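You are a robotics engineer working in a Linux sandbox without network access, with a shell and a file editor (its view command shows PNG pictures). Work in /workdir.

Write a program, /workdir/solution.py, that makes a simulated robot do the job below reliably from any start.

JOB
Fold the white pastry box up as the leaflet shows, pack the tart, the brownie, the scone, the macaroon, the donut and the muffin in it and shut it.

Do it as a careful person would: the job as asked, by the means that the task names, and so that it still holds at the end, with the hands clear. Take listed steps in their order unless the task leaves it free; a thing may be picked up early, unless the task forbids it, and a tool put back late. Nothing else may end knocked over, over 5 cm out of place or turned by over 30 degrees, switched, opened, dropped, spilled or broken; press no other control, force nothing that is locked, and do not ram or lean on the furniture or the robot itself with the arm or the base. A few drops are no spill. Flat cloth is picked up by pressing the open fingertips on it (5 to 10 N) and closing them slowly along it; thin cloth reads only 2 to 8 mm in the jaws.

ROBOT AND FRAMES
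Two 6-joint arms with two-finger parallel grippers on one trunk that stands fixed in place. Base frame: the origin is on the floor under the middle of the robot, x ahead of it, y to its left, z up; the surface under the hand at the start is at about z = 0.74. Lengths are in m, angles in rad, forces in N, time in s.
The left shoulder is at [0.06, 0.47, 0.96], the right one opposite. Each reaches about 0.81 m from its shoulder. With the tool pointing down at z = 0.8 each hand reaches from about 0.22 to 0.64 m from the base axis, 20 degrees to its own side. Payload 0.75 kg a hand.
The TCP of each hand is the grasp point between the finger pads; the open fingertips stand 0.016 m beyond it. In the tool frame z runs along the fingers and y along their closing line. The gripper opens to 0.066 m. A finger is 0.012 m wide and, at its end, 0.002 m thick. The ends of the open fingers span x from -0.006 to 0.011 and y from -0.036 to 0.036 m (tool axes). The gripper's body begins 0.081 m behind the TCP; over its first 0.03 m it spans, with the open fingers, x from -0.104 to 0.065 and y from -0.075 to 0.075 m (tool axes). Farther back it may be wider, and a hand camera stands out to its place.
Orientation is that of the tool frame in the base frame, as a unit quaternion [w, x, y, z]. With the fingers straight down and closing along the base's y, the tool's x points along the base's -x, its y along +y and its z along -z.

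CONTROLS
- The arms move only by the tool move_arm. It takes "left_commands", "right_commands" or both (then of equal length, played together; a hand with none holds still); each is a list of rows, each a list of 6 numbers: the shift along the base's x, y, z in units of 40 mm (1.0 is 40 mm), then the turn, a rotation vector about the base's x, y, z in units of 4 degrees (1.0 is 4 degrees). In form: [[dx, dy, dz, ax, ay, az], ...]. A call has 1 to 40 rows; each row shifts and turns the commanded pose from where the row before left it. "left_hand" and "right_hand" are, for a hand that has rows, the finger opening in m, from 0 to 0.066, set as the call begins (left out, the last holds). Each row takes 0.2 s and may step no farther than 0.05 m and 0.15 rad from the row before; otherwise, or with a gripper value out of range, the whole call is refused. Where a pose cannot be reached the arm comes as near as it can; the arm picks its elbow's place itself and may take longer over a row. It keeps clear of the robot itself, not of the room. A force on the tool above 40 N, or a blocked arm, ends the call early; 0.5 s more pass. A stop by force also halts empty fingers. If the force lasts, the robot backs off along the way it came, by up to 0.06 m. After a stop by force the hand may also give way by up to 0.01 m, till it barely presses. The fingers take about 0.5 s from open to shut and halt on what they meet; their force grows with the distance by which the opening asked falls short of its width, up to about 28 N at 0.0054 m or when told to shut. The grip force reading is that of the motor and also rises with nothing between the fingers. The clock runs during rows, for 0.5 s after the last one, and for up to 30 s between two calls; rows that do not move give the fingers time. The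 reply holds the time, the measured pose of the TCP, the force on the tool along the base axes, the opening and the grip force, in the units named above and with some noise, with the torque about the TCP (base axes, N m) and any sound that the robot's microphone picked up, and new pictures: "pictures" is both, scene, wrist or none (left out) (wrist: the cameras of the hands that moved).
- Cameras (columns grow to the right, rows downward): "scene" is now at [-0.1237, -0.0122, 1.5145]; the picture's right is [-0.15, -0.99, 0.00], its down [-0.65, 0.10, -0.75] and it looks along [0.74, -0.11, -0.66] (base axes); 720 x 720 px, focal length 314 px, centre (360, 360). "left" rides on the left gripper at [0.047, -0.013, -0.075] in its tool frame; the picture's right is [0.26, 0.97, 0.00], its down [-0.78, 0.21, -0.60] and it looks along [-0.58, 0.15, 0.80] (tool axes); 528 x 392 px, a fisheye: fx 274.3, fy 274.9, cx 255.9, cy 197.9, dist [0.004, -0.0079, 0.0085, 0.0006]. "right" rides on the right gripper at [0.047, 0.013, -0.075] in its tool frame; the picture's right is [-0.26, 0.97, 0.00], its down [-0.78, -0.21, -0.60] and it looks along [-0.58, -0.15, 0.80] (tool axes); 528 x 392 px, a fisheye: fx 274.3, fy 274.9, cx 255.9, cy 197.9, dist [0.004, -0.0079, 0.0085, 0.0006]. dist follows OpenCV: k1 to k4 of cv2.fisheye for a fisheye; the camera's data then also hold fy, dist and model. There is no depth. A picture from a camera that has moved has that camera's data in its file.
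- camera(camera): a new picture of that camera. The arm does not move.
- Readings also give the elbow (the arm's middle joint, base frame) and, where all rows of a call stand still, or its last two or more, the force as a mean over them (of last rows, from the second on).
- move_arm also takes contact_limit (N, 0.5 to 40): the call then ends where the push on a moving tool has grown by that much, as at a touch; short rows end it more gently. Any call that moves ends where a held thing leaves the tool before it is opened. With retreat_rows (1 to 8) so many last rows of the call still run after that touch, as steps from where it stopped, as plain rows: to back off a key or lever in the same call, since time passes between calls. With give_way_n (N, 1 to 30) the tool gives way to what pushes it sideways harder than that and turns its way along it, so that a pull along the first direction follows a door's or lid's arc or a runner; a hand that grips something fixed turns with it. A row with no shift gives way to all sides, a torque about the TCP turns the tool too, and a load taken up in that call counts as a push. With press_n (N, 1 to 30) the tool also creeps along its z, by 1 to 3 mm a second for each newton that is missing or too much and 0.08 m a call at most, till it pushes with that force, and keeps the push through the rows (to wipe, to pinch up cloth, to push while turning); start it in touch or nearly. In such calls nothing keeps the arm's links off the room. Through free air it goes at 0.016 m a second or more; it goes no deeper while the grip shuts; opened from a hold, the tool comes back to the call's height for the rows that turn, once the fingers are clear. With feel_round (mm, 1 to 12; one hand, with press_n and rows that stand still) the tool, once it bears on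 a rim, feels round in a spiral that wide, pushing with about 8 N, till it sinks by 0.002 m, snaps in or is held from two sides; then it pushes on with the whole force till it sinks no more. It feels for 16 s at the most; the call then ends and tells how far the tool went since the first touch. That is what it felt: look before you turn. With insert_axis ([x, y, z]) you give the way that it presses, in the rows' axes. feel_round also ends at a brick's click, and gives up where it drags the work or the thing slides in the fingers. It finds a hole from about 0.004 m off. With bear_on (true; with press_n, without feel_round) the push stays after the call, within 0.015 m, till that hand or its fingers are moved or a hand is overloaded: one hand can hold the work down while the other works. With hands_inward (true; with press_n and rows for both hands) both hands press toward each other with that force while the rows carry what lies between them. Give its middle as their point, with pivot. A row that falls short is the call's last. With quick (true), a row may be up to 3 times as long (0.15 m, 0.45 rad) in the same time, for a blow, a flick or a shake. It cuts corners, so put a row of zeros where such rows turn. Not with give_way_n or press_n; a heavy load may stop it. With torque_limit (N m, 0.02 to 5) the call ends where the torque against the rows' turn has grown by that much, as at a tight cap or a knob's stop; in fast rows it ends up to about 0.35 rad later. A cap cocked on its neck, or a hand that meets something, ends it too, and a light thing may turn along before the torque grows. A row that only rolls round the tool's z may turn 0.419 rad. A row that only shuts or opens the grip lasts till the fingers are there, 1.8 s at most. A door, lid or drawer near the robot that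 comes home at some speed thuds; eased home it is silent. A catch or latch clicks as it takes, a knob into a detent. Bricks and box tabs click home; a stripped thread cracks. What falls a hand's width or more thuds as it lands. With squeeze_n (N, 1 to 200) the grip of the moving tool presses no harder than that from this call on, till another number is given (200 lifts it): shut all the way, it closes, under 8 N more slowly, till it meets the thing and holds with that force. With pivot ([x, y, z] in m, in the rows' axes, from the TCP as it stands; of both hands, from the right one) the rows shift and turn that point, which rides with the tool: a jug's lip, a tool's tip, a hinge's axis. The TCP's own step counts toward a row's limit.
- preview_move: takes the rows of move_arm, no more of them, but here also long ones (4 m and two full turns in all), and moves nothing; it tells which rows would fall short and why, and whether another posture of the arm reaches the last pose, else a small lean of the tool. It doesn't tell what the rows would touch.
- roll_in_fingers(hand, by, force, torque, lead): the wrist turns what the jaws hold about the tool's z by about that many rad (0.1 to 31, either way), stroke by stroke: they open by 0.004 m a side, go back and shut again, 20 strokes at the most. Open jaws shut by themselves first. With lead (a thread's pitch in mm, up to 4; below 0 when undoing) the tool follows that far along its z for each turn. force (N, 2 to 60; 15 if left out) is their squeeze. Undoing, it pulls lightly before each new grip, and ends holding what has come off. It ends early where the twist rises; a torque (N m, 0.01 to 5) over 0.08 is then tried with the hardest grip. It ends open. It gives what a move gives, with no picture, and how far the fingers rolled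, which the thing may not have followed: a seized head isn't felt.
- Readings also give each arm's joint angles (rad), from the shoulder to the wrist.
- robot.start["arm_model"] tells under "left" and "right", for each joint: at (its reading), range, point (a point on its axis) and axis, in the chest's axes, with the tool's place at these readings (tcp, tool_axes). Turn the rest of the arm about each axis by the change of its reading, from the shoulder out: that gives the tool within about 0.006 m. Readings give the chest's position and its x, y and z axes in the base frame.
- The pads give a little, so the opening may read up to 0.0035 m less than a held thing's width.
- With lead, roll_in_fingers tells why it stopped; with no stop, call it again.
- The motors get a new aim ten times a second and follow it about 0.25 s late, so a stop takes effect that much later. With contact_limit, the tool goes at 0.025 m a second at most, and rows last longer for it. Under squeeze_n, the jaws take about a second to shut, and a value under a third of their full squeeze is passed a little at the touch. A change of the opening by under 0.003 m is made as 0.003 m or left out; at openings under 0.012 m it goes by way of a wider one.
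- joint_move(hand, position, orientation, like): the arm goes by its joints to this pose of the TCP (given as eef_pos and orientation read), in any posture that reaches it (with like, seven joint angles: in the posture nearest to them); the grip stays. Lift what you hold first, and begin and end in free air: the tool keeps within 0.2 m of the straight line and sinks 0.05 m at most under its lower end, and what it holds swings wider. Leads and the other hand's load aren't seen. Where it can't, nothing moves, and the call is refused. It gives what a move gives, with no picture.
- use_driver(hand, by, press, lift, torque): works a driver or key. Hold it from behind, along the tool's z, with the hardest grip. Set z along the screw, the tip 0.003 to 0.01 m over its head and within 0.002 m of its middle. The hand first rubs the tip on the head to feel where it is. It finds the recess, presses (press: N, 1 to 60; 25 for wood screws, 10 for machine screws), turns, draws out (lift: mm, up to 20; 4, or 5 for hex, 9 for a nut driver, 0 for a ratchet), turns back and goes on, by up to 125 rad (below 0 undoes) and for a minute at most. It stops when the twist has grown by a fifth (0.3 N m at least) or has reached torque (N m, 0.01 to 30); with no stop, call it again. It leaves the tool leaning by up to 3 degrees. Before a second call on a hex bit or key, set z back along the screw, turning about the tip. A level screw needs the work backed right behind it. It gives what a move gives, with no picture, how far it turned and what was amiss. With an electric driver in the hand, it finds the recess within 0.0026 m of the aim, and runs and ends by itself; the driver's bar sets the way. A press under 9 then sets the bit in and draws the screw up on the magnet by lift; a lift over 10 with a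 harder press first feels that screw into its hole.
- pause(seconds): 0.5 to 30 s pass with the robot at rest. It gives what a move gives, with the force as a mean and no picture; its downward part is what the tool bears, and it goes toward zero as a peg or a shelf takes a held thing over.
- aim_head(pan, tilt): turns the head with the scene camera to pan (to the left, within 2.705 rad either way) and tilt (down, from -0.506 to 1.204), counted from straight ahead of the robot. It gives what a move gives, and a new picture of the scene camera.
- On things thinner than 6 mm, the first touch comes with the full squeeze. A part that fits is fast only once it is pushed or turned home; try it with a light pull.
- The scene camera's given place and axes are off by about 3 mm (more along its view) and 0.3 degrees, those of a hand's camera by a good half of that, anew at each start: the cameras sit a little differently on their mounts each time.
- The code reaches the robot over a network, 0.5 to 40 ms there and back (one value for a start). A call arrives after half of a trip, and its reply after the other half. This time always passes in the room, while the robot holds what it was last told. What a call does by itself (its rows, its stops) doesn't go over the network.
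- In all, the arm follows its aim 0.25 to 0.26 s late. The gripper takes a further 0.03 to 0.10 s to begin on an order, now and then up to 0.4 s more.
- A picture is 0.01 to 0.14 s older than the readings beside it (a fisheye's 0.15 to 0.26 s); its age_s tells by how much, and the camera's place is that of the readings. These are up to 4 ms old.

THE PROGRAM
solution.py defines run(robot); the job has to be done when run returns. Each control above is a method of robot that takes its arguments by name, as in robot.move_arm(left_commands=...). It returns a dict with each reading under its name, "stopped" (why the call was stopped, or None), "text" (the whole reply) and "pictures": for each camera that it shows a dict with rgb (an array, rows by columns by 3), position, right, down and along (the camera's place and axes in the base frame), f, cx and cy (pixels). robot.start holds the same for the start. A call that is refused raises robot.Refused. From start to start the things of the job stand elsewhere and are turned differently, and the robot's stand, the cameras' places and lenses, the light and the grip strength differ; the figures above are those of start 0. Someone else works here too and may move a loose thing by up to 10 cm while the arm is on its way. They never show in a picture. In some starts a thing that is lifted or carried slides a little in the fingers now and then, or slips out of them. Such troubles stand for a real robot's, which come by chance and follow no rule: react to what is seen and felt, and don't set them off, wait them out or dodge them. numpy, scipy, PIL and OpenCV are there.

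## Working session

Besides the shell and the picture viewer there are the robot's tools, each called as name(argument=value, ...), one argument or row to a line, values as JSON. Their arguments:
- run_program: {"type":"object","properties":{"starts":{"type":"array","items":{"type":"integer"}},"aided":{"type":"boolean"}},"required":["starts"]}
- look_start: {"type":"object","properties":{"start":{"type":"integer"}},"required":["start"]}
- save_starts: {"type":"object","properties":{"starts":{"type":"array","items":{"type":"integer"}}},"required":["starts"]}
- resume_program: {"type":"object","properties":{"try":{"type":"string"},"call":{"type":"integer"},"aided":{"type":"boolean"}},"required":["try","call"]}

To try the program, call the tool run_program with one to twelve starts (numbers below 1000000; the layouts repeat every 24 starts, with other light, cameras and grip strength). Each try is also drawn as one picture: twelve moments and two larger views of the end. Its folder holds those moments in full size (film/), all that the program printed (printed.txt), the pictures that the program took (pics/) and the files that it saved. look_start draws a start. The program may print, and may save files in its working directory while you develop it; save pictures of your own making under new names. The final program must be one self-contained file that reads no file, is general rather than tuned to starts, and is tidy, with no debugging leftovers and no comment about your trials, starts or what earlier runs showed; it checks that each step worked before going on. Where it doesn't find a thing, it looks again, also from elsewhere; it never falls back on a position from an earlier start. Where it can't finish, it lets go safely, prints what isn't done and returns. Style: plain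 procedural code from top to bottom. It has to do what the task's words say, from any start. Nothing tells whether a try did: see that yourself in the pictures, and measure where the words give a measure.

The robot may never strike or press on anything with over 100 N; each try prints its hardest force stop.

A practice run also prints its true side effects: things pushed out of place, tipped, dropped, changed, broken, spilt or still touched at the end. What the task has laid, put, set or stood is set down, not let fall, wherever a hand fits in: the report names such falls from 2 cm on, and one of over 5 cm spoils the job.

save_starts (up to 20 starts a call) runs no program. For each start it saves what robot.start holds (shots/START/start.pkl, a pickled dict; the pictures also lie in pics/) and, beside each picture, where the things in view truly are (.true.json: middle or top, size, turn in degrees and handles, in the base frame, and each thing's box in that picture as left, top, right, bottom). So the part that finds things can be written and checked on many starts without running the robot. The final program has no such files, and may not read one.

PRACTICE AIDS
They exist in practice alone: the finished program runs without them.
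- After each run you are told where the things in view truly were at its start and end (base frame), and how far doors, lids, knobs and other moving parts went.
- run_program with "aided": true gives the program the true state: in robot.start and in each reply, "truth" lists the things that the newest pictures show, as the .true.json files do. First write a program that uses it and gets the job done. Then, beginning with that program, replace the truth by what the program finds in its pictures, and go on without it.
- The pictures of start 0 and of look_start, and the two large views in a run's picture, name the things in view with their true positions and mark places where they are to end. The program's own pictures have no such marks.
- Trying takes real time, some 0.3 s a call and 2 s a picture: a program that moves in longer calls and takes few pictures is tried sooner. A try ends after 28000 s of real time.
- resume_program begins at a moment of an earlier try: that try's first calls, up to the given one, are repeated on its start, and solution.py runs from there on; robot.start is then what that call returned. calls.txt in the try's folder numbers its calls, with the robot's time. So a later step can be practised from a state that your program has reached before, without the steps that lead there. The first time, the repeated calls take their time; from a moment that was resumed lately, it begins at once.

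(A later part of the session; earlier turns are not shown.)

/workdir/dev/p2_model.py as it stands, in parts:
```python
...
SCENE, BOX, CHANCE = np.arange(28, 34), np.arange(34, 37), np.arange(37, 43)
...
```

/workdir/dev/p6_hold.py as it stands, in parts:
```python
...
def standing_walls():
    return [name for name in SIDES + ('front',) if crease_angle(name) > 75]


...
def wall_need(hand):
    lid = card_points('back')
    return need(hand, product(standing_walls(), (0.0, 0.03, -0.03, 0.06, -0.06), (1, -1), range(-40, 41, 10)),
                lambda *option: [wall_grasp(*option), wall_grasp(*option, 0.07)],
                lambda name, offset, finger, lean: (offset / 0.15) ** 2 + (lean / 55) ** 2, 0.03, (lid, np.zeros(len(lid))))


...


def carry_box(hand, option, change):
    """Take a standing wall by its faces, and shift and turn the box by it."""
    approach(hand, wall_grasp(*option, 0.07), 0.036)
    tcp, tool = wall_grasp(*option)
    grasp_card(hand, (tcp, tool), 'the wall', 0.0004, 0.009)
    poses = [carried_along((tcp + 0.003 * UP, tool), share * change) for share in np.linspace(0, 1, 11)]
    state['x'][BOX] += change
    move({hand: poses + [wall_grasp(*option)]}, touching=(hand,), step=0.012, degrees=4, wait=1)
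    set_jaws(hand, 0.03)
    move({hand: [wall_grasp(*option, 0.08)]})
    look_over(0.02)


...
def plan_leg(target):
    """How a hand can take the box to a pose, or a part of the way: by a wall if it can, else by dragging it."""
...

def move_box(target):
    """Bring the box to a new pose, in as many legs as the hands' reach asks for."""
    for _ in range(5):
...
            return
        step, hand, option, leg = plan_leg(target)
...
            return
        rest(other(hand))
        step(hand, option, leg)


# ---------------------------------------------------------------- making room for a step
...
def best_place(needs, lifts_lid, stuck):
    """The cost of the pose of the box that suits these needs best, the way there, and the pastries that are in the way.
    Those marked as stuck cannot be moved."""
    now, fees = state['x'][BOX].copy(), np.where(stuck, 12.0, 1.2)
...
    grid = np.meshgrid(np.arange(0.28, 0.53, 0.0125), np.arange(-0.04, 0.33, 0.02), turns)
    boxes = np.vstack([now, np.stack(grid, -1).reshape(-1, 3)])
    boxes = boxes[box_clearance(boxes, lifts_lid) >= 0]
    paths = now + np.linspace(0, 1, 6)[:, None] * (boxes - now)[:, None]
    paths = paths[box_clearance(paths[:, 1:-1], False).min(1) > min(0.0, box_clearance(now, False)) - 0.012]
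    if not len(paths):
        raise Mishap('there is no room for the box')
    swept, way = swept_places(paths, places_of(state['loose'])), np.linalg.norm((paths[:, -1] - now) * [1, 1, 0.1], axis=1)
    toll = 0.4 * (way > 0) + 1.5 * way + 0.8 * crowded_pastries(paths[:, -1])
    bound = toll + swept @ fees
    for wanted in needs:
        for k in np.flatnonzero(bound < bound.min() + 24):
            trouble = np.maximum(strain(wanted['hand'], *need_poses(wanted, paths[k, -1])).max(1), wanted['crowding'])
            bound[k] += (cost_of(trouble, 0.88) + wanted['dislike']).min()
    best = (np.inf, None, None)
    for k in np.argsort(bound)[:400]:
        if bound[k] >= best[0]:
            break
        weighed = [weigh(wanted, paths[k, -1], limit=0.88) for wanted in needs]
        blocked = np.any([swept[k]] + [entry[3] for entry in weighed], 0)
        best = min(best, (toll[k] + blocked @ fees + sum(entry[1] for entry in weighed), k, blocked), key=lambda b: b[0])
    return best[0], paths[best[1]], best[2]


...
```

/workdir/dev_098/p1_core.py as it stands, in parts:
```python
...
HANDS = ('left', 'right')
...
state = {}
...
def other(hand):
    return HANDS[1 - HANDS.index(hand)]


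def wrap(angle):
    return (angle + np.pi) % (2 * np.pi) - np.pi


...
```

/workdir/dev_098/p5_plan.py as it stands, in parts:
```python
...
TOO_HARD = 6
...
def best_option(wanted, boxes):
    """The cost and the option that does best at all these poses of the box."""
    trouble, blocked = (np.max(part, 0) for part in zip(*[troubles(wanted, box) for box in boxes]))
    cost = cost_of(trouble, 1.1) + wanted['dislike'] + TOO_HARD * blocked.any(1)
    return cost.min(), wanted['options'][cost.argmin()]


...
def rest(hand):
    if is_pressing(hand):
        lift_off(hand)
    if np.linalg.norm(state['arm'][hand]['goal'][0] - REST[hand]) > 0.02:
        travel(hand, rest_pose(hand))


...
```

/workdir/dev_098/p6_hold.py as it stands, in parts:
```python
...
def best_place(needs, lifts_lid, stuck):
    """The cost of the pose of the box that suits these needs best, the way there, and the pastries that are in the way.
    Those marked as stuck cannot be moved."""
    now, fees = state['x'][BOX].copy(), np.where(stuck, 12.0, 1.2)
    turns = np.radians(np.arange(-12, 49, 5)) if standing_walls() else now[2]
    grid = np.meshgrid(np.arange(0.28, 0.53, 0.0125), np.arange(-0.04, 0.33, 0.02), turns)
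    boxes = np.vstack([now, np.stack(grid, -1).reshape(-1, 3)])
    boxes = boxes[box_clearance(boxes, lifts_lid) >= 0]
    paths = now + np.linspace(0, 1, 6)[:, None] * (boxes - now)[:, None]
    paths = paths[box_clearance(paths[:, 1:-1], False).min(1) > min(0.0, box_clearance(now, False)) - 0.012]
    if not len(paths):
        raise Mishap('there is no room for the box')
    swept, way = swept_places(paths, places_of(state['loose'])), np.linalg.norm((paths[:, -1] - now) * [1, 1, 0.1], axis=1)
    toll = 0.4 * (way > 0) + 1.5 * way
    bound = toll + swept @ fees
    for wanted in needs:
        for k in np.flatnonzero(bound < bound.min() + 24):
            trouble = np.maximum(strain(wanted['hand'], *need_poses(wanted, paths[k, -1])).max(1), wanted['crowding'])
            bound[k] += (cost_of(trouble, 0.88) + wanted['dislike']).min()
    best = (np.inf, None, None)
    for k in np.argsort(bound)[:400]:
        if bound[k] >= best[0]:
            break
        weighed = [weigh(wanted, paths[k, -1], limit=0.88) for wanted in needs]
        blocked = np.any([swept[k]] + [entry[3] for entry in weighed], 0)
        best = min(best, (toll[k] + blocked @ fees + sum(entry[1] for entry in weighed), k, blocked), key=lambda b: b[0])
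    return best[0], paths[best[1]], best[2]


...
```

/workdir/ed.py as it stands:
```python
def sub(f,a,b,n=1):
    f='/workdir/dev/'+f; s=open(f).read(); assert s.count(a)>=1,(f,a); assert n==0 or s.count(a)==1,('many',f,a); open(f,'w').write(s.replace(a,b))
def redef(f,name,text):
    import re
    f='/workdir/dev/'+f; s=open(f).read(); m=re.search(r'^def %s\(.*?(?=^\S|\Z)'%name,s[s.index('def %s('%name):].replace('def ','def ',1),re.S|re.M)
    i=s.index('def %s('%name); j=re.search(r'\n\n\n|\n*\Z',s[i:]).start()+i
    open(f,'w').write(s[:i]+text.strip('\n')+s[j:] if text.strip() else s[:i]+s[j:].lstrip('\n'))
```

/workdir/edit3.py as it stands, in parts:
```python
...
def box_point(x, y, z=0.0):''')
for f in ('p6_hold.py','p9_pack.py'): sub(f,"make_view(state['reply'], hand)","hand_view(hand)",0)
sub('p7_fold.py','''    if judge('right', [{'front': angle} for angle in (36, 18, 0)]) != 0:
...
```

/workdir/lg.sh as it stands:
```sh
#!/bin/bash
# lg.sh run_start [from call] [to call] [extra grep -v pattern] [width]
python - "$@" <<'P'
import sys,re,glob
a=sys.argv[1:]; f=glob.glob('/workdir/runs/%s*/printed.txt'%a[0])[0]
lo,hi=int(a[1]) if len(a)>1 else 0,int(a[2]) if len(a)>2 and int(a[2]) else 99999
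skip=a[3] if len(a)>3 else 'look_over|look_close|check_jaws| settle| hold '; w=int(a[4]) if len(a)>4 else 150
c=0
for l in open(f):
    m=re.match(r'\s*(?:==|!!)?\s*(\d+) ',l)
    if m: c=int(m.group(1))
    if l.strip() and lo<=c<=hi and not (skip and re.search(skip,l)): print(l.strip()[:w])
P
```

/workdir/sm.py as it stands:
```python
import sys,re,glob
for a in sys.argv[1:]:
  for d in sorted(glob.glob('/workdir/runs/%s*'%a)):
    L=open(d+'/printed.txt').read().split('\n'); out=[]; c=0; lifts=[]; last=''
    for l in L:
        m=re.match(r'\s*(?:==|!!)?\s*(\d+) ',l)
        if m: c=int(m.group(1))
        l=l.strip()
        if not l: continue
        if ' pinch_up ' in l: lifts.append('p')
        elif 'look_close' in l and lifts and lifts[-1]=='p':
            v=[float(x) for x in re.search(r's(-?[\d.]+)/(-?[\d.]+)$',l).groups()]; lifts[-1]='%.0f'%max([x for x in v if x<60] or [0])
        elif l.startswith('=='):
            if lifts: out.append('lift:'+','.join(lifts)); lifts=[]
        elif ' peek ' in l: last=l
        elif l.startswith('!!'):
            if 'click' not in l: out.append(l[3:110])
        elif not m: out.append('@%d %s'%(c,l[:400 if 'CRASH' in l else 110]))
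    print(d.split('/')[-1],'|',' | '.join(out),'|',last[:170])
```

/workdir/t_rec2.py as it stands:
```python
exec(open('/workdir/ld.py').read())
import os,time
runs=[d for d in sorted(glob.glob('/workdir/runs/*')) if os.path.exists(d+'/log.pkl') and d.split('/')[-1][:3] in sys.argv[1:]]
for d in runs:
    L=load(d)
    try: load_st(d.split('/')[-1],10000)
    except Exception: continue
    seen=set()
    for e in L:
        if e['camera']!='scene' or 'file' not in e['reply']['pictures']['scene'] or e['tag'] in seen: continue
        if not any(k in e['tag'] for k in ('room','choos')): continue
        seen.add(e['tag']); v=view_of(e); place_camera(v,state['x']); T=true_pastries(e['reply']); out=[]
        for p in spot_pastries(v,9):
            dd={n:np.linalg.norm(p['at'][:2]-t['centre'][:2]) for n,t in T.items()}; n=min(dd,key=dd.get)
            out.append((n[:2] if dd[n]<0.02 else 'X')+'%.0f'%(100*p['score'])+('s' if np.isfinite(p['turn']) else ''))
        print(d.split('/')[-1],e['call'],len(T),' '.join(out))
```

resume_program(
  try="098_start7",
  call=98,
  aided=true,
)

```text
start 7: the program ran to its end; ended at 357 s after 121 calls; force stops 0; side effects: tart box inner is still touched; picture: runs/099_start7/film.png
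truly, at the start (base frame, m): white pastry box middle [0.426, 0.095, 0.741], turned -5.0 degrees; tart middle [0.454, -0.398, 0.751], turned -61.0 degrees; white pastry box inside top [0.426, 0.097, 0.742], turned -5.0 degrees; brownie middle [0.325, -0.221, 0.751], turned 100.0 degrees; scone middle [0.457, -0.19, 0.753], turned -80.0 degrees; macaroon middle [0.295, -0.107, 0.755], turned -159.0 degrees; donut middle [0.595, -0.226, 0.75], turned 79.0 degrees; muffin middle [0.516, -0.289, 0.755], turned -63.0 degrees; white pastry box left side middle [0.3, 0.107, 0.741], turned to 0.0 degrees (shut 90.0, open 0.0); white pastry box left front ear middle [0.288, -0.024, 0.741], turned to 0.0 degrees (shut 90.0, open 0.0); white pastry box front wall middle [0.415, -0.035, 0.741], turned to -0.0 degrees (shut 90.0, open 0.0); white pastry box wall top middle [0.412, -0.063, 0.741], turned to -0.0 degrees (shut 90.0, open 0.0); white pastry box inner wall middle [0.409, -0.091, 0.741], turned to -0.0 degrees (shut 90.0, open 0.0); white pastry box left back ear middle [0.312, 0.236, 0.741], turned to 0.0 degrees (shut 90.0, open 0.0); white pastry box back wall middle [0.438, 0.226, 0.741], turned to -0.0 degrees (shut 90.0, open 0.0); white pastry box right side middle [0.553, 0.084, 0.741], turned to -0.0 degrees (shut 90.0, open 0.0)
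truly, at the end (base frame, m): white pastry box middle [0.33, 0.285, 0.741], turned -9.0 degrees; white pastry box inside top [0.33, 0.287, 0.742], turned -9.0 degrees; brownie middle [0.325, -0.221, 0.751], turned 100.0 degrees; scone middle [0.457, -0.19, 0.753], turned -80.0 degrees; macaroon middle [0.298, -0.108, 0.754], turned -160.0 degrees; donut middle [0.595, -0.226, 0.75], turned 79.0 degrees; muffin middle [0.516, -0.289, 0.755], turned -63.0 degrees; white pastry box inner wall middle [0.302, 0.1, 0.741], turned to 0.2 degrees (shut 90.0, open 0.0); white pastry box wall top middle [0.306, 0.128, 0.741], turned to -0.2 degrees (shut 90.0, open 0.0); white pastry box front wall middle [0.31, 0.156, 0.741], turned to -0.0 degrees (shut 90.0, open 0.0); white pastry box right front ear middle [0.426, 0.145, 0.769], turned to -38.8 degrees (shut 90.0, open 0.0); white pastry box right side middle [0.427, 0.271, 0.767], turned to 96.4 degrees (shut 90.0, open 0.0); white pastry box left front ear middle [0.195, 0.178, 0.767], turned to -33.8 degrees (shut 90.0, open 0.0); white pastry box left side middle [0.23, 0.3, 0.767], turned to 90.4 degrees (shut 90.0, open 0.0); white pastry box right back ear middle [0.463, 0.39, 0.769], turned to -39.8 degrees (shut 90.0, open 0.0); white pastry box back wall middle [0.349, 0.415, 0.741], turned to 0.0 degrees (shut 90.0, open 0.0)
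truly, parts that move: white pastry box left side turns from 90 (shut) to 0 (open) degrees: 0 at the start, 0 to 166.7 on the way, 90.4 at the end; white pastry box left front ear turns from 90 (shut) to 0 (open) degrees: 0 at the start, -79 to 0 on the way, -33.8 at the end; white pastry box front wall turns from 90 (shut) to 0 (open) degrees: -0 at the start, -2 to 0.1 on the way, -0 at the end; white pastry box wall top turns from 90 (shut) to 0 (open) degrees: -0 at the start, -0.4 to 0.6 on the way, -0.2 at the end; white pastry box inner wall turns from 90 (shut) to 0 (open) degrees: -0 at the start, -0 to 1 on the way, 0.2 at the end; white pastry box left back ear turns from 90 (shut) to 0 (open) degrees: 0 at the start, -80.9 to 0 on the way, -39.5 at the end; white pastry box back wall turns from 90 (shut) to 0 (open) degrees: -0 at the start, -0 to -0 on the way, 0 at the end; white pastry box right side turns from 90 (shut) to 0 (open) degrees: -0 at the start, -0 to 166.7 on the way, 96.4 at the end
```

```bash
cd /workdir; ./lg.sh 099 0 0 'look_over|settle|check_jaws' 150
```

```text
== 98 t=189 folding up the other side wall ('side+',)
100 look_close left box(394,257,-7.1) err(-3.5,3.2,0.6) s0.0/92.3
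112 pinch_up sq11.5 touch 1.5/-0.2 felt 0 true 4.5 -9.0
113 look_close left box(370,259,-7.9) err(-3.5,1.2,0.4) s3.6/92.0
!! 124 ['stopped in row 3 (left hand): the held thing left the tool; the commanded pose is now the measured one']
126 pinch_up sq11.5 touch 1.7/-0.1 felt 0 true 11.3 90.4
127 look_close left box(350,263,-8.5) err(-3.9,0.5,0.3) s8.7/91.7
131 look_close left box(350,265,-8.2) err(-3.9,1.9,0.6) s10.0/91.8
143 pinch_up sq13.0 touch 1.3/-0.2 felt 0 true 15.2 90.4
144 look_close left box(332,270,-9.1) err(-4.8,1.0,0.7) s11.8/91.8
147 find_pastries bro(325,-212)e(0,9)0.91 sco(454,-182)e(-3,8)0.86 tar(463,-392)e(9,6)0.85 don(592,-215)e(-3,11)0.85 muf(514,-281)e(-2,8)0.78 mac(292,
153 hold left [1.  1.2]
163 hold left [1.3 1.1]
173 hold left [1.1 0.9]
183 hold left [1.1 0.9]
193 hold left [0.9 0.9]
197 move_box [330. 280.  -2.]
206 hold right [4.3 3.5]
208 look_close left box(329,283,-8.3) err(-4.4,-0.8,1.4) OFF fe-:-42/-34 s12.8/91.9
218 judge 0 [501, 195, 184, 205] box(327,286,-7.7) err(-2.5,1.3,0.9) OFF fe-:-42/-34 fe+=-39 s+=96 fe-=-34 s-=90 be+=-40
219 peek cpu 9 fe+=-39 s+=96 fe-=-34 s-=90 be+=-40 box(327,286,-7.7) err(-2.5,1.3,0.9) OFF fe-:-42/-34
STOP 219 folding in the ears
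END 219 356.0
```

```bash
cd /workdir; cat > /tmp/ed5.py <<'E'
from ed import *
f='p6_hold.py'
sub(f,"def carry_box(",'''def can_carry():
    return standing_walls() and any(best_option(wall_need(hand), [state['x'][BOX]])[0] < TOO_HARD for hand in HANDS)


def carry_box(''')
sub(f,"turns = np.radians(np.arange(-12, 49, 5)) if standing_walls() else now[2]","turns = np.radians(np.arange(-12, 49, 5)) if can_carry() else now[2]")
redef(f,'move_box','''
def move_box(target):
    """Bring the box to a new pose, in as many legs as the hands' reach asks for."""
    for _ in range(5):
        off = np.abs(np.r_[target[:2] - state['x'][BOX[:2]], wrap(target[2] - state['x'][BOX[2]])]) > [0.008, 0.01, 0.045]
        if not off[:2].any() and not (off[2] and standing_walls()):
            return
        step, hand, option, leg = plan_leg(target)
        if step is drag_box and not off[:2].any():
            return
        rest(other(hand))
        step(hand, option, leg)
''')
E
python /tmp/ed5.py; sed -n 1,200p dev/p8_lid.py | head -240
```

```text
# ---------------------------------------------------------------- the lid's wings and flap
# The right hand holds the box by its front wall and tips it up, so that the left one can get round the lid.

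WINGS = ('wing-', 'wing+')
PITCH, DROOP = 25, -7
FLATTEN = ((0.051, 5, 0.06), (0.053, 11, 0.054), (0.055, 17, 0.049), (0.057, 22, 0.044), (0.058, 25, 0.038), (0.058, 23, 0.031),
           (0.058, 19, 0.025), (0.057, 15, 0.021))


def grasp_pose(frame, point, way, flip):
    """The jaws hold a panel by its faces; `point` is the TCP and `way` the fingers' direction on the flat blank."""
    rotation, shift = frame
    along, across = rotation @ unit([*way, 0]), flip * rotation[:, 2]
    return rotation @ np.array(point) + shift, np.column_stack([np.cross(across, along), across, along])


def tipped(pose, pitch, swing):
    """Where a pose goes when the box is tipped up about its front crease and swung about the middle of that."""
    return turned_pose(pose, box_point(0, -END_Y), turn(UP, swing) @ turn(box_way(1, 0), pitch))


def front_grasp(offset, flip, lean, height=0.036):
    way = np.sin(np.radians(lean)), np.cos(np.radians(lean))
    return grasp_pose(frames_with({'floor': 0, 'front': 90})['front'], (offset, -END_Y - height, 0.0023), way, flip)


def grasp_need():
    return need('right', product((0.0, -0.03, -0.06, 0.03), (1, -1), range(-40, 41, 10)),
                lambda *option: [tipped(front_grasp(*option), *stance) for stance in ((0, 0), (PITCH, 0), (40, -10))],
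                lambda offset, flip, lean: (offset / 0.15) ** 2 + (lean / 60) ** 2, 0.01)


def tip_box(pitch, swing=0):
    """The right hand tips the box up about its front crease, and swings it while it is up."""
    (pose, box), (pitch_now, swing_now), poses = state['grasp'], state['stance'], []
    if (pitch, swing) == state['stance']:
        return
    high, state['x'][BOX], state['stance'] = max(pitch, pitch_now), box, (pitch, swing)
    for start, end in (((pitch_now, swing_now), (high, swing_now)), ((high, swing_now), (high, swing)), ((high, swing), (pitch, swing))):
        poses += [tipped(pose, *stance) for stance in np.linspace(start, end, int(np.abs(np.subtract(end, start)).max() / 3) + 2)[1:]]
    state['x'][BOX] = np.r_[tipped((box_point(0, 0), np.eye(3)), 0, swing)[0][:2], box[2] + np.radians(swing)]
    set_creases({'floor': pitch, 'back': DROOP if pitch else 0}, 0.05 if pitch else 0.002)
    move({'right': poses}, touching=('right',), wait=1)


def take_box(need_of, *arguments):
    """Hold the box by its front wall; returns the best option for what the left hand wants to do then."""
    if state['arm']['right']['holds']:
        tip_box(state['stance'][0])
    if not state['arm']['right']['holds'] or choose(need_of(*arguments)) is None:
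        let_go()
        option = settle(grasp_need(), need_of(*arguments), lifts_lid=True)
        rest('left')
        approach('right', front_grasp(*option, 0.085), 0.03)
        grasp_card('right', front_grasp(*option), 'the front wall', 0.003, 0.009)
        state['arm']['right']['holds'], state['stance'] = 'box', (0, 0)
        state['grasp'] = (front_grasp(*option), state['x'][BOX].copy())
    check_jaws('right', 'the front wall', 0.003, 0.009)
    wanted = need_of(*arguments)
    return wanted['options'][weigh(wanted, state['x'][BOX])[0]]


def rim_grasp(name, flip, angle, back=0.0, creases=()):
    """The jaws hold a wing by its far end, or the flap by its middle, with the fingers pointing along the lid."""
    side = PANELS[name][2][0]
    point = (side * (LID_X + 0.031), back + (0.342 if side else 0.402), 0.0)
    return grasp_pose(frames_with({**dict(creases), name: angle})[name], point, (0, -1), flip)


def rim_need(name):
    creases = {'floor': 0, 'back': DROOP}

    def poses_of(pitch, swing, flip):
        steps = ((0, 0.05), (0, 0), (45, 0), (90, 0), (130, 0), (72, 0.07))
        return [tipped(rim_grasp(name, flip, *step, creases), pitch, swing) for step in steps]

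    wanted = need('left', product((PITCH, 32, 40), (0, -10, -20, -30, 10), (1, -1)), poses_of,
                  lambda pitch, swing, flip: ((pitch - PITCH) / 30) ** 2 + (swing / 35) ** 2, 0.01)
    lid = card_points('lid', creases)[::3]
    wanted['lid'] = in_box([[tipped((point, np.eye(3)), *option[:2])[0] for point in lid] for option in wanted['options']])
    return wanted


def fold_rim(name):
    """Take a wing or the flap by its faces and turn it up, well past the square."""
    (*stance, flip), most = take_box(rim_need, name), 135 if name == 'flap' else 125
    if tuple(stance) != state['stance']:
        rest('left')
    tip_box(*stance)
    look_over()
    start = np.clip(crease_angle(name), 0, 75)
    approach('left', rim_grasp(name, flip, start, 0.05), 0.05, height=0.2)
    grasp_card('left', rim_grasp(name, flip, start), 'the rim of the lid')
    move({'left': [rim_grasp(name, flip, angle) for angle in np.arange(most, start, -6)[::-1]]}, degrees=8.2, touching=('left',), wait=1)
    held = jaws('left')[0] > 0.0004
    move({'left': [rim_grasp(name, flip, angle) for angle in np.linspace(most, 72, 10)[1:]]}, degrees=8.2, touching=('left',))
    set_jaws('left', 0.025)
    move({'left': [rim_grasp(name, flip, 72, 0.07)]}, look=not held)
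    set_creases({name: spring_back(most) + 2})
    folded = held or judge('left', [{name: angle} for angle in (65, 40, 20, 0)]) == 0
    if stance[1]:
        rest('left')
    if not folded:
        raise Mishap('the rim of the lid slipped out of the jaws')


def flatten_need(name):
    return need('left', product((0.0, 0.02, -0.02), (1, -1), (0, 10, -10, 20, -20)),
                lambda *option: [inner_pose(crease_spot(name, *option), depth, 0.0, tilt, opening) for depth, tilt, opening in FLATTEN[::2]],
                lambda offset, finger, lean: (offset / 0.1) ** 2 + (lean / 30) ** 2, 0.04)


def flatten_wing(name):
    """Pin the lid with one fingertip and hold a wing flat on it with the other, so that it stays in past the square."""
    option = take_box(flatten_need, name)
    tip_box(0)
    approach('left', inner_pose(crease_spot(name, *option), 0.028, 0.06, 3, OPEN), OPEN)
    spot = crease_spot(name, *option)
    move({'left': [inner_pose(spot, 0.028, 0.015, 3, OPEN), inner_pose(spot, 0.05, 0.008, 3, OPEN)]}, step=0.01)
    pin('left', spot, 0.05, 0.0, 3, OPEN, 20, wait=1)
    for depth, tilt, opening in FLATTEN:
        pin('left', spot, depth, 0.0, tilt, opening, 20, grip={'left': opening}, wait=1)
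    pin('left', spot, depth, 0.0, tilt, opening, 20, wait=35)
    flat = tip_heights('left', spot)[1] < 0.011
    for depth, tilt, opening in FLATTEN[-3::-3]:
        pin('left', spot, depth - 0.006, 0.0, tilt, opening, 6, grip={'left': opening}, wait=1)
    move({'left': [inner_pose(spot, 0.044, 0.07, 0, OPEN)]}, grip={'left': OPEN}, look=True)
    if judge('left', [{name: angle} for angle in (97, 65)]) != 0 or not flat:
        raise Mishap('the wing does not stay in')


# ---------------------------------------------------------------- raising and shutting the lid
# The lid's ways are lists of angles of the back wall and of the lid.

RAISE_WAY = [(back, 0) for back in range(25, 91, 5)] + [(90, lid) for lid in range(5, 31, 5)]
SHUT_WAY = RAISE_WAY[:14] + [(90, lid) for lid in range(8, 74, 5)]
TUCK_PATH = ((0.027, 0.13, -25, 0.046), (0.027, 0.108, -25, 0.046), (0.051, 0.099, -25, 0.046), (0.051, 0.079, -25, 0.046),
             (0.051, 0.079, -12, 0.056), (0.051, 0.078, 0, OPEN), (0.051, 0.052, 0, OPEN))


def push_pose(heading, y, back, lid):
    """The shut fingertips bear on the outside of the lid, at this y of the flat blank."""
    rotation, shift = frames_with({'floor': 0, 'back': back, 'lid': lid})['lid']
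    tool = tool_axes(box_heading(heading), about_z(box_heading(heading))[:, 0], np.interp(back + lid, (45, 110, 180), (65, 50, 25)))
    return tip_pose(rotation @ [0, y, -0.002] + shift, tool)


def push_need(y, way):
    return need('left', product(range(-105, -29, 15), [y]), lambda *option: [push_pose(*option, *step) for step in way[::3]],
                lambda heading, _: ((heading + 90) / 70) ** 2, 0.0)


def behind_lid(option, distance):
    tcp, tool = push_pose(*option, *RAISE_WAY[0])
    return tcp + box_way(0, distance), tool


def raise_back():
    """The right hand tips the box till the left one gets under the lid, which then stands the back wall up."""
    option, flat = take_box(push_need, 0.31, RAISE_WAY), crease_angle('back') < 25
    tip_box(0)
    travel('left', behind_lid(option, 0.11), 0.09, grip={'left': 0.0})
    tip_box(PITCH + 1 if flat else 0)
    move({'left': [behind_lid(option, 0.0)]})
    tip_box(0)
    move({'left': [push_pose(*option, *step) for step in RAISE_WAY]}, touching=('left',), wait=45)
    move({'left': [push_pose(*option, *step) for step in RAISE_WAY[::-1]] + [behind_lid(option, 0.11)]}, touching=('left',), step=0.012, look=True)
    if judge('left', [{'back': back, 'lid': lid} for back, lid in ((32, 10), (0, 0))]) != 0:
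        raise Mishap('the back wall does not rise')


def backstop_pose(end, heading, lean, gap):
    """The open fingertips stand outside the front wall (end -1) or the back wall (end 1)."""
    heading = box_heading(heading - 90 * end)
    return tip_pose(box_point(0, end * (END_Y + 0.004 + gap), 0.034 + 0.005 * end), tool_axes(heading, about_z(heading)[:, 0], lean))


def backstop_need(end):
    return need('left' if end > 0 else 'right', product((0, 10, -10), (50, 45, 55) if end < 0 else (40, 30, 50)),
                lambda *option: [backstop_pose(end, *option, gap) for gap in (0.0, 0.03)],
                lambda heading, lean: (heading / 20) ** 2 + ((lean - 45 + 5 * end) / 40) ** 2, 0.04)


def tuck_poses(spot):
    return [inner_pose(spot, *step) for step in TUCK_PATH]


def shut_needs():
    return [push_need(0.27, SHUT_WAY), backstop_need(-1), front_need(tuck_poses, 0.046), backstop_need(1)]


def shut_lid():
    """The left hand lowers the lid; the right one takes it over, bends the flap in and presses it home.
    Each time the other hand keeps the box from sliding. The flap's spring then holds the lid shut."""
    needs = shut_needs()
    settle(*needs, lifts_lid=True)
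    push, front, tuck, back = (insist(wanted) for wanted in needs)
    approach('right', raised(backstop_pose(-1, *front, 0.03), 0.07), 0.04)
    move({'right': [backstop_pose(-1, *front, gap) for gap in (0.02, 0.0)]}, step=0.01)
    travel('left', behind_lid(push, 0.11), 0.09, grip={'left': 0.0})
```

```bash
cd /workdir; ./mke.sh e0.py; python -c "import ast;ast.parse(open('solution.py').read())"
```

```text
(no output)
```

run_program(
  starts=[8,2,15,23],
  aided=true,
)

```text
start 8: the program ran to its end; ended at 605 s after 306 calls; force stops 0; side effects: none; picture: runs/100_start8/film.png
truly, at the start (base frame, m): white pastry box middle [0.292, 0.146, 0.741], turned 32.0 degrees; tart middle [0.456, -0.108, 0.751], turned 23.0 degrees; white pastry box inside top [0.292, 0.147, 0.742], turned 32.0 degrees; brownie middle [0.565, -0.022, 0.751], turned 77.0 degrees; scone middle [0.344, -0.062, 0.755], turned 59.0 degrees; macaroon middle [0.602, -0.099, 0.754], turned -116.0 degrees; donut middle [0.552, -0.203, 0.75], turned 63.0 degrees; muffin middle [0.611, 0.093, 0.755], turned 144.0 degrees; white pastry box front wall middle [0.361, 0.034, 0.741], turned to -0.0 degrees (shut 90.0, open 0.0); white pastry box right side middle [0.401, 0.212, 0.741], turned to -0.0 degrees (shut 90.0, open 0.0); white pastry box wall top middle [0.376, 0.01, 0.741], turned to -0.0 degrees (shut 90.0, open 0.0); white pastry box right front ear middle [0.469, 0.1, 0.741], turned to -0.0 degrees (shut 90.0, open 0.0); white pastry box left side middle [0.184, 0.079, 0.741], turned to 0.0 degrees (shut 90.0, open 0.0); white pastry box inner wall middle [0.39, -0.014, 0.741], turned to -0.0 degrees (shut 90.0, open 0.0); white pastry box back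 wall middle [0.224, 0.257, 0.741], turned to -0.0 degrees (shut 90.0, open 0.0); white pastry box left front ear middle [0.253, -0.033, 0.741], turned to -0.0 degrees (shut 90.0, open 0.0)
truly, at the end (base frame, m): white pastry box middle [0.43, 0.191, 0.742], turned 36.0 degrees; tart middle [0.456, -0.108, 0.751], turned 23.0 degrees; white pastry box inside top [0.43, 0.192, 0.743], turned 36.0 degrees; brownie middle [0.565, -0.022, 0.751], turned 77.0 degrees; scone middle [0.458, -0.18, 0.753], turned 39.0 degrees; macaroon middle [0.602, -0.099, 0.754], turned -116.0 degrees; donut middle [0.552, -0.203, 0.75], turned 63.0 degrees; muffin middle [0.599, 0.231, 0.755], turned -169.0 degrees; white pastry box lid middle [0.278, 0.399, 0.741], turned to 0.0 degrees (shut 90.0, open 0.0); white pastry box lid flap middle [0.205, 0.498, 0.741], turned to 0.0 degrees (shut 90.0, open 0.0); white pastry box right lid wing middle [0.371, 0.472, 0.741], turned to 0.1 degrees (shut 90.0, open 0.0); white pastry box left lid wing middle [0.18, 0.332, 0.741], turned to 0.7 degrees (shut 90.0, open 0.0); white pastry box left back ear middle [0.268, 0.234, 0.766], turned to -1.4 degrees (shut 90.0, open 0.0); white pastry box back wall middle [0.353, 0.297, 0.741], turned to 0.5 degrees (shut 90.0, open 0.0); white pastry box right back ear middle [0.453, 0.361, 0.766], turned to -40.4 degrees (shut 90.0, open 0.0); leaflet middle [0.539, 0.48, 0.873], turned -46.0 degrees
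truly, parts that move: white pastry box front wall turns from 90 (shut) to 0 (open) degrees: -0 at the start, -9.8 to 0.3 on the way, -2.5 at the end; white pastry box right side turns from 90 (shut) to 0 (open) degrees: -0 at the start, -0 to 167.3 on the way, 89.4 at the end; white pastry box wall top turns from 90 (shut) to 0 (open) degrees: -0 at the start, -0.5 to 6.9 on the way, 1.1 at the end; white pastry box right front ear turns from 90 (shut) to 0 (open) degrees: -0 at the start, -80.8 to -0 on the way, -33.6 at the end; white pastry box left side turns from 90 (shut) to 0 (open) degrees: 0 at the start, 0 to 138.5 on the way, 81.3 at the end; white pastry box inner wall turns from 90 (shut) to 0 (open) degrees: -0 at the start, -0 to 2.1 on the way, 1.1 at the end; white pastry box back wall turns from 90 (shut) to 0 (open) degrees: -0 at the start, -0.5 to 0.5 on the way, 0.5 at the end; white pastry box left front ear turns from 90 (shut) to 0 (open) degrees: -0 at the start, -53.7 to 0.1 on the way, -29.9 at the end

start 2: the program ran to its end; ended at 1515 s after 780 calls; force stops 0; side effects: none; picture: runs/100_start2/film.png
truly, at the start (base frame, m): white pastry box middle [0.336, 0.24, 0.741], turned 37.0 degrees; tart middle [0.441, -0.132, 0.751], turned -94.0 degrees; white pastry box inside top [0.335, 0.241, 0.742], turned 37.0 degrees; brownie middle [0.544, -0.086, 0.751], turned -77.0 degrees; scone middle [0.387, -0.049, 0.753], turned 138.0 degrees; macaroon middle [0.527, -0.202, 0.754], turned 169.0 degrees; donut middle [0.477, 0.006, 0.75], turned 126.0 degrees; muffin middle [0.611, 0.139, 0.755], turned -132.0 degrees; white pastry box front wall middle [0.415, 0.136, 0.741], turned to -0.0 degrees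 (shut 90.0, open 0.0); white pastry box wall top middle [0.433, 0.113, 0.741], turned to -0.0 degrees (shut 90.0, open 0.0); white pastry box inner wall middle [0.45, 0.091, 0.741], turned to -0.0 degrees (shut 90.0, open 0.0); white pastry box left front ear middle [0.315, 0.058, 0.741], turned to -0.0 degrees (shut 90.0, open 0.0); white pastry box left side middle [0.235, 0.163, 0.741], turned to 0.0 degrees (shut 90.0, open 0.0); white pastry box right front ear middle [0.517, 0.212, 0.741], turned to -0.0 degrees (shut 90.0, open 0.0); white pastry box right side middle [0.437, 0.317, 0.741], turned to 0.0 degrees (shut 90.0, open 0.0); white pastry box back wall middle [0.257, 0.344, 0.741], turned to -0.0 degrees (shut 90.0, open 0.0)
truly, at the end (base frame, m): white pastry box middle [0.382, 0.019, 0.741], turned 8.0 degrees; tart middle [0.329, 0.075, 0.753], turned -72.0 degrees; white pastry box inside top [0.381, 0.02, 0.742], turned 8.0 degrees; brownie middle [0.422, 0.033, 0.753], turned -4.0 degrees; scone middle [0.345, -0.043, 0.755], turned 4.0 degrees; macaroon middle [0.415, 0.095, 0.756], turned -106.0 degrees; donut middle [0.336, 0.021, 0.752], turned 179.0 degrees; muffin middle [0.637, 0.158, 0.755], turned -144.0 degrees; white pastry box lid flap middle [0.343, 0.309, 0.923], turned to 67.9 degrees (shut 90.0, open 0.0); white pastry box left lid wing middle [0.26, 0.218, 0.853], turned to 97.1 degrees (shut 90.0, open 0.0); white pastry box lid middle [0.352, 0.242, 0.835], turned to 10.3 degrees (shut 90.0, open 0.0); white pastry box right lid wing middle [0.447, 0.243, 0.853], turned to 99.7 degrees (shut 90.0, open 0.0); leaflet middle [0.518, 0.43, 0.873], turned -55.0 degrees; white pastry box back wall middle [0.365, 0.145, 0.755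], turned to 31.2 degrees (shut 90.0, open 0.0); white pastry box left back ear middle [0.296, 0.107, 0.767], turned to 97.2 degrees (shut 90.0, open 0.0); white pastry box wall top middle [0.395, -0.083, 0.793], turned to 87.7 degrees (shut 90.0, open 0.0)
truly, parts that move: white pastry box front wall turns from 90 (shut) to 0 (open) degrees: -0 at the start, -6.5 to 90.6 on the way, 89.5 at the end; white pastry box wall top turns from 90 (shut) to 0 (open) degrees: -0 at the start, -0.5 to 99.8 on the way, 87.7 at the end; white pastry box inner wall turns from 90 (shut) to 0 (open) degrees: -0 at the start, -0.2 to 106.7 on the way, 91.5 at the end; white pastry box left front ear turns from 90 (shut) to 0 (open) degrees: -0 at the start, -77.9 to 152 on the way, 89.6 at the end; white pastry box left side turns from 90 (shut) to 0 (open) degrees: 0 at the start, 0 to 166.4 on the way, 90.1 at the end; white pastry box right front ear turns from 90 (shut) to 0 (open) degrees: -0 at the start, -80.6 to 152.1 on the way, 89.6 at the end; white pastry box right side turns from 90 (shut) to 0 (open) degrees: 0 at the start, 0 to 167.2 on the way, 90.2 at the end; white pastry box back wall turns from 90 (shut) to 0 (open) degrees: -0 at the start, -1.5 to 32 on the way, 31.2 at the end

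start 15: the program ran to its end; ended at 967 s after 537 calls; force stops 0; side effects: none; picture: runs/100_start15/film.png
truly, at the start (base frame, m): white pastry box middle [0.287, 0.179, 0.741], turned 38.0 degrees; tart middle [0.351, -0.129, 0.751], turned 85.0 degrees; white pastry box inside top [0.287, 0.18, 0.742], turned 38.0 degrees; brownie middle [0.585, -0.055, 0.751], turned 158.0 degrees; scone middle [0.5, -0.107, 0.753], turned -108.0 degrees; macaroon middle [0.578, 0.156, 0.754], turned 32.0 degrees; donut middle [0.546, 0.032, 0.75], turned -107.0 degrees; muffin middle [0.627, -0.18, 0.755], turned -139.0 degrees; white pastry box left front ear middle [0.268, -0.002, 0.741], turned to -0.0 degrees (shut 90.0, open 0.0); white pastry box inner wall middle [0.403, 0.032, 0.741], turned to -0.0 degrees (shut 90.0, open 0.0); white pastry box wall top middle [0.385, 0.054, 0.741], turned to -0.0 degrees (shut 90.0, open 0.0); white pastry box front wall middle [0.368, 0.076, 0.741], turned to -0.0 degrees (shut 90.0, open 0.0); white pastry box left side middle [0.187, 0.101, 0.741], turned to 0.0 degrees (shut 90.0, open 0.0); white pastry box back wall middle [0.207, 0.282, 0.741], turned to -0.0 degrees (shut 90.0, open 0.0); white pastry box right side middle [0.387, 0.258, 0.741], turned to 0.0 degrees (shut 90.0, open 0.0); white pastry box right front ear middle [0.468, 0.154, 0.741], turned to -0.0 degrees (shut 90.0, open 0.0)
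truly, at the end (base frame, m): white pastry box middle [0.37, 0.029, 0.741], turned 9.0 degrees; tart middle [0.351, -0.129, 0.751], turned 85.0 degrees; white pastry box inside top [0.37, 0.03, 0.742], turned 9.0 degrees; brownie middle [0.585, -0.055, 0.751], turned 158.0 degrees; scone middle [0.5, -0.107, 0.753], turned -108.0 degrees; macaroon middle [0.58, 0.157, 0.754], turned 32.0 degrees; donut middle [0.459, -0.172, 0.75], turned -91.0 degrees; muffin middle [0.627, -0.18, 0.755], turned -139.0 degrees; white pastry box lid flap middle [0.315, 0.391, 0.762], turned to 68.5 degrees (shut 90.0, open 0.0); leaflet middle [0.514, 0.489, 0.873], turned -53.0 degrees; white pastry box left lid wing middle [0.222, 0.271, 0.758], turned to 53.4 degrees (shut 90.0, open 0.0); white pastry box lid middle [0.331, 0.284, 0.741], turned to 0.0 degrees (shut 90.0, open 0.0); white pastry box right lid wing middle [0.437, 0.304, 0.76], turned to 62.6 degrees (shut 90.0, open 0.0); white pastry box back wall middle [0.351, 0.158, 0.741], turned to -0.0 degrees (shut 90.0, open 0.0); white pastry box left back ear middle [0.283, 0.115, 0.767], turned to 97.5 degrees (shut 90.0, open 0.0); white pastry box right back ear middle [0.428, 0.138, 0.767], turned to 97.4 degrees (shut 90.0, open 0.0)
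truly, parts that move: white pastry box left front ear turns from 90 (shut) to 0 (open) degrees: -0 at the start, -80 to 152.5 on the way, 89.6 at the end; white pastry box inner wall turns from 90 (shut) to 0 (open) degrees: -0 at the start, -0.5 to 106.3 on the way, 92.4 at the end; white pastry box wall top turns from 90 (shut) to 0 (open) degrees: -0 at the start, -0.5 to 99.6 on the way, 86.8 at the end; white pastry box front wall turns from 90 (shut) to 0 (open) degrees: -0 at the start, -9.4 to 90.6 on the way, 89.5 at the end; white pastry box left side turns from 90 (shut) to 0 (open) degrees: 0 at the start, 0 to 167 on the way, 89.7 at the end; white pastry box back wall turns from 90 (shut) to 0 (open) degrees: -0 at the start, -1.3 to 7.4 on the way, -0 at the end; white pastry box right side turns from 90 (shut) to 0 (open) degrees: 0 at the start, 0 to 167.2 on the way, 89.7 at the end; white pastry box right front ear turns from 90 (shut) to 0 (open) degrees: -0 at the start, -80.4 to 151.9 on the way, 89.6 at the end

start 23: the program ran to its end; ended at 2065 s after 1116 calls; force stops 0; side effects: none; picture: runs/100_start23/film.png
truly, at the start (base frame, m): white pastry box middle [0.297, 0.2, 0.741], turned 73.0 degrees; tart middle [0.651, -0.207, 0.751], turned 154.0 degrees; white pastry box inside top [0.296, 0.201, 0.742], turned 73.0 degrees; brownie middle [0.547, -0.079, 0.751], turned 153.0 degrees; scone middle [0.601, 0.059, 0.753], turned 48.0 degrees; macaroon middle [0.468, -0.039, 0.754], turned 149.0 degrees; donut middle [0.679, 0.144, 0.75], turned 94.0 degrees; muffin middle [0.517, 0.035, 0.755], turned 171.0 degrees; white pastry box front wall middle [0.423, 0.163, 0.741], turned to -0.0 degrees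 (shut 90.0, open 0.0); white pastry box right front ear middle [0.46, 0.285, 0.741], turned to -0.0 degrees (shut 90.0, open 0.0); white pastry box wall top middle [0.45, 0.155, 0.741], turned to -0.0 degrees (shut 90.0, open 0.0); white pastry box right side middle [0.334, 0.322, 0.741], turned to 0.0 degrees (shut 90.0, open 0.0); white pastry box inner wall middle [0.477, 0.147, 0.741], turned to -0.0 degrees (shut 90.0, open 0.0); leaflet middle [0.498, 0.472, 0.873], turned -54.0 degrees; white pastry box left front ear middle [0.387, 0.042, 0.741], turned to -0.0 degrees (shut 90.0, open 0.0); white pastry box left side middle [0.261, 0.079, 0.741], turned to 0.0 degrees (shut 90.0, open 0.0)
truly, at the end (base frame, m): white pastry box middle [0.398, -0.005, 0.741], turned 3.0 degrees; tart middle [0.357, -0.072, 0.753], turned 30.0 degrees; white pastry box inside top [0.398, -0.004, 0.742], turned 3.0 degrees; brownie middle [0.434, 0.071, 0.753], turned 172.0 degrees; scone middle [0.438, 0.005, 0.755], turned 68.0 degrees; macaroon middle [0.351, 0.062, 0.756], turned -135.0 degrees; donut middle [0.682, 0.143, 0.75], turned 93.0 degrees; muffin middle [0.355, -0.003, 0.757], turned -108.0 degrees; white pastry box lid flap middle [0.382, 0.288, 0.922], turned to 67.7 degrees (shut 90.0, open 0.0); white pastry box left lid wing middle [0.292, 0.204, 0.853], turned to 97.5 degrees (shut 90.0, open 0.0); white pastry box lid middle [0.386, 0.22, 0.834], turned to 10.3 degrees (shut 90.0, open 0.0); leaflet middle [0.505, 0.48, 0.873], turned -53.0 degrees; white pastry box right lid wing middle [0.48, 0.214, 0.853], turned to 99.5 degrees (shut 90.0, open 0.0); white pastry box wall top middle [0.404, -0.107, 0.793], turned to 85.9 degrees (shut 90.0, open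 0.0); white pastry box front wall middle [0.404, -0.11, 0.767], turned to 89.5 degrees (shut 90.0, open 0.0); white pastry box back wall middle [0.391, 0.122, 0.754], turned to 30.9 degrees (shut 90.0, open 0.0)
truly, parts that move: white pastry box front wall turns from 90 (shut) to 0 (open) degrees: -0 at the start, -2.7 to 90.6 on the way, 89.5 at the end; white pastry box right front ear turns from 90 (shut) to 0 (open) degrees: -0 at the start, -80.4 to 153 on the way, 89.6 at the end; white pastry box wall top turns from 90 (shut) to 0 (open) degrees: -0 at the start, -0.4 to 97.3 on the way, 85.9 at the end; white pastry box right side turns from 90 (shut) to 0 (open) degrees: 0 at the start, 0 to 167.2 on the way, 89.2 at the end; white pastry box inner wall turns from 90 (shut) to 0 (open) degrees: -0 at the start, -0.3 to 106.4 on the way, 93.3 at the end; white pastry box left front ear turns from 90 (shut) to 0 (open) degrees: -0 at the start, -79.1 to 152.4 on the way, 89.6 at the end; white pastry box left side turns from 90 (shut) to 0 (open) degrees: 0 at the start, 0 to 166.9 on the way, 89.4 at the end; white pastry box right back ear turns from 90 (shut) to 0 (open) degrees: 0 at the start, -81.9 to 172 on the way, 96 at the end
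```

```bash
cd /workdir; python sm.py 100 | cut -c1-1500; grep -h pinch_up runs/100*/printed.txt
```

```text
100_start15 | lift:0,0,4,10 | lift:2,14 | 413 ['stopped in row 3 (right hand): the held thing left the tool; the commanded pose is now the measured o | 486 ["left hand out of reach, approached as far as the arm can: row 2 (row 2: the arm would meet the robot' | @486 pressing in the wings: a pose was out of reach | 500 ["left hand out of reach, approached as far as the arm can: row 2 (row 2: the arm would meet the robot' | @500 pressing in the wings: a pose was out of reach | 515 ["left hand out of reach, approached as far as the arm can: row 2 (row 2: the arm would meet the robot' | @515 pressing in the wings: a pose was out of reach | 530 ["left hand out of reach, approached as far as the arm can: row 3 (row 3: the arm would meet the robot' | @530 pressing in the wings: a pose was out of reach | @530 Not done: pressing in the wings, and all that follows it. | @530 END 537 966.8 | 482 peek cpu 1 I=93 F=90 T=87 fl=69 s+=90 s-=90 L=-4 w-=53 box(369,35,10.0) err(0.5,2.3,1.1) OFF w-:64/53
100_start2 | @142 folding up a side wall: the box has been moved | lift:0,1,6,12 | lift:0,0,3,7,16 | 410 ["left hand out of reach, approached as far as the arm can: row 1 (row 1: the arm can't take that pose  | 528 ['stopped in row 4 (right hand): the held thing left the tool; the commanded pose is now the measured o | @776 packing the pastries: no hand can take a pastry to the box | @777 packing the pastries: no hand can take a pastry to the box | @778 packing the pastries: no hand can take a pastry to the box | @779 packing the pastries: no hand can take a pastry to the box | @779 Not done: packing the pastries, and all that follows it. | @779 END 780 1514.9 | 776 peek cpu 1 T=88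 fe-=90 I=92 s-=90 be-=97 s+=90 fl=68 B=31 box(381,20,8.4) err(-0.7,1.5,0.9)
100_start23 | lift:2,7,13 | @352 folding up the other side wall: the side wall stays on the table | @565 folding up the other side wall: the side wall stays on the table | lift:-1,-1,-1,-1,-0,-0,-1,-1,-0,-1,-1,-1,-0,-1,0,8,11 | 884 ['stopped in row 6 (right hand): the held thing left the tool; the commanded pose is now the measured o | @1112 packing the pastries: no hand can take a pastry to the box | @1113 packing the pastries: no hand can take a pastry to the box | @1114 packing the pastries: no hand can take a pastry to the box | @1115 packing the pastries: no hand can take a pastry to the box | @1115 Not done: packing the pastries, and all that follows it. | @1115 END 1116 2065.3 | 1112 peek cpu 1 T=86 s-=89 fe-=90 I=93 F=90 be-=99 fe+=90 s+=89 box(394,-5,3.7) err(-3.6,0.4,0.4)
100_start8 | lift:0,5,10,13 | @256 folding up the other side wall: the side wall does not stand | lift:0,9,13 | @293 folding in the ears: the pastry is not where it was | @297 folding in the ears: the pastry is not where it was | @301 folding in the ears: the pastry is not where it was | @305 folding in the ears: the pastry is not where it was | @305 Not done: folding in the ears, and all that follows it. | @305 END 306 604.9 | 286 peek cpu 13 fe-=-31 s-=83 fe+=-34 s+=89 box(432,189,36.4) err(2.3,-1.1,0.3) OFF fe-:-41/-31 s-:90/83 be-:-41/-1
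    51 pinch_up sq11.5 touch 0.8/-0.8 felt 0 true 0.0 -9.0
    66 pinch_up sq11.5 touch 0.8/-1.0 felt 0 true 0.0 -9.0
    97 pinch_up sq13.0 touch 0.8/-1.1 felt 0 true 8.0 -9.0
    127 pinch_up sq10.0 touch 0.8/-0.9 felt 0 true 12.7 -9.0
    191 pinch_up sq11.5 touch 1.2/-0.8 felt 0 true 89.6 4.0
    206 pinch_up sq11.5 touch 1.0/-1.0 felt 34 true 89.6 15.4
    85 pinch_up sq11.5 touch 0.5/-1.9 felt 0 true 2.4 -9.0
    98 pinch_up sq11.5 touch 0.1/-2.1 felt 0 true 2.8 -9.0
    127 pinch_up sq13.0 touch 0.4/-2.1 felt 0 true 10.0 0.0
    141 pinch_up sq10.0 touch 0.3/-1.8 felt 0 true 14.6 -9.0
    207 pinch_up sq11.5 touch 0.5/-1.1 felt 0 true 89.9 0.0
    222 pinch_up sq11.5 touch 0.7/-0.9 felt 0 true 89.9 0.2
    237 pinch_up sq13.0 touch 0.7/-0.8 felt 0 true 89.9 3.4
    265 pinch_up sq10.0 touch 1.2/-0.8 felt 0 true 90.0 10.5
    279 pinch_up sq12.0 touch 1.0/-0.9 felt 30 true 90.0 16.2
    52 pinch_up sq11.5 touch 0.5/-0.9 felt 0 true 3.4 0.0
    66 pinch_up sq11.5 touch 0.7/-1.2 felt 0 true 11.1 0.0
    80 pinch_up sq13.0 touch 0.4/-1.3 felt 29 true 18.1 1.0
    183 pinch_up sq11.5 touch -0.3/-2.6 felt 0 true 89.8 0.1
    197 pinch_up sq11.5 touch -0.1/-2.4 felt 0 true 89.8 0.0
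    226 pinch_up sq13.0 touch 0.0/-2.2 felt 0 true 89.9 0.0
    263 pinch_up sq10.0 touch 0.1/-1.9 felt 0 true 90.0 0.0
    292 pinch_up sq12.0 touch 0.4/-2.1 felt 0 true 90.0 0.1
    321 pinch_up sq9.0 touch 0.7/-1.9 felt 0 true 90.0 0.5
    351 pinch_up sq13.0 touch 0.8/-1.9 felt 0 true 90.0 0.0
    384 pinch_up sq11.5 touch 0.6/-2.1 felt 0 true 90.0 0.0
    415 pinch_up sq11.5 touch 0.5/-1.8 felt 0 true 90.0 0.5
    444 pinch_up sq13.0 touch 0.5/-1.7 felt 0 true 90.0 0.0
    473 pinch_up sq10.0 touch 0.6/-1.8 felt 0 true 90.0 0.0
    504 pinch_up sq12.0 touch 0.8/-1.7 felt 0 true 90.0 0.0
    535 pinch_up sq9.0 touch 0.7/-1.6 felt 0 true 90.0 0.2
    564 pinch_up sq13.0 touch 0.7/-1.5 felt 0 true 90.0 0.1
    593 pinch_up sq11.5 touch 0.7/-1.4 felt 0 true 90.0 2.5
    607 pinch_up sq11.5 touch 0.8/-1.6 felt 29 true 90.0 8.9
    636 pinch_up sq13.0 touch 0.7/-1.5 felt 0 true 90.0 14.5
    57 pinch_up sq11.5 touch 0.8/-0.7 felt 0 true 1.0 0.0
    71 pinch_up sq11.5 touch 0.9/-0.9 felt 0 true 8.1 0.0
    101 pinch_up sq13.0 touch 0.8/-1.4 felt 0 true 12.9 -9.0
    116 pinch_up sq10.0 touch 0.7/-1.3 felt 31 true 18.4 -9.0
    192 pinch_up sq11.5 touch 0.4/-1.5 felt 0 true 89.9 1.5
    206 pinch_up sq11.5 touch 0.6/-1.6 felt 30 true 89.9 8.8
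    220 pinch_up sq13.0 touch 0.8/-1.2 felt 29 true 89.9 15.4
```

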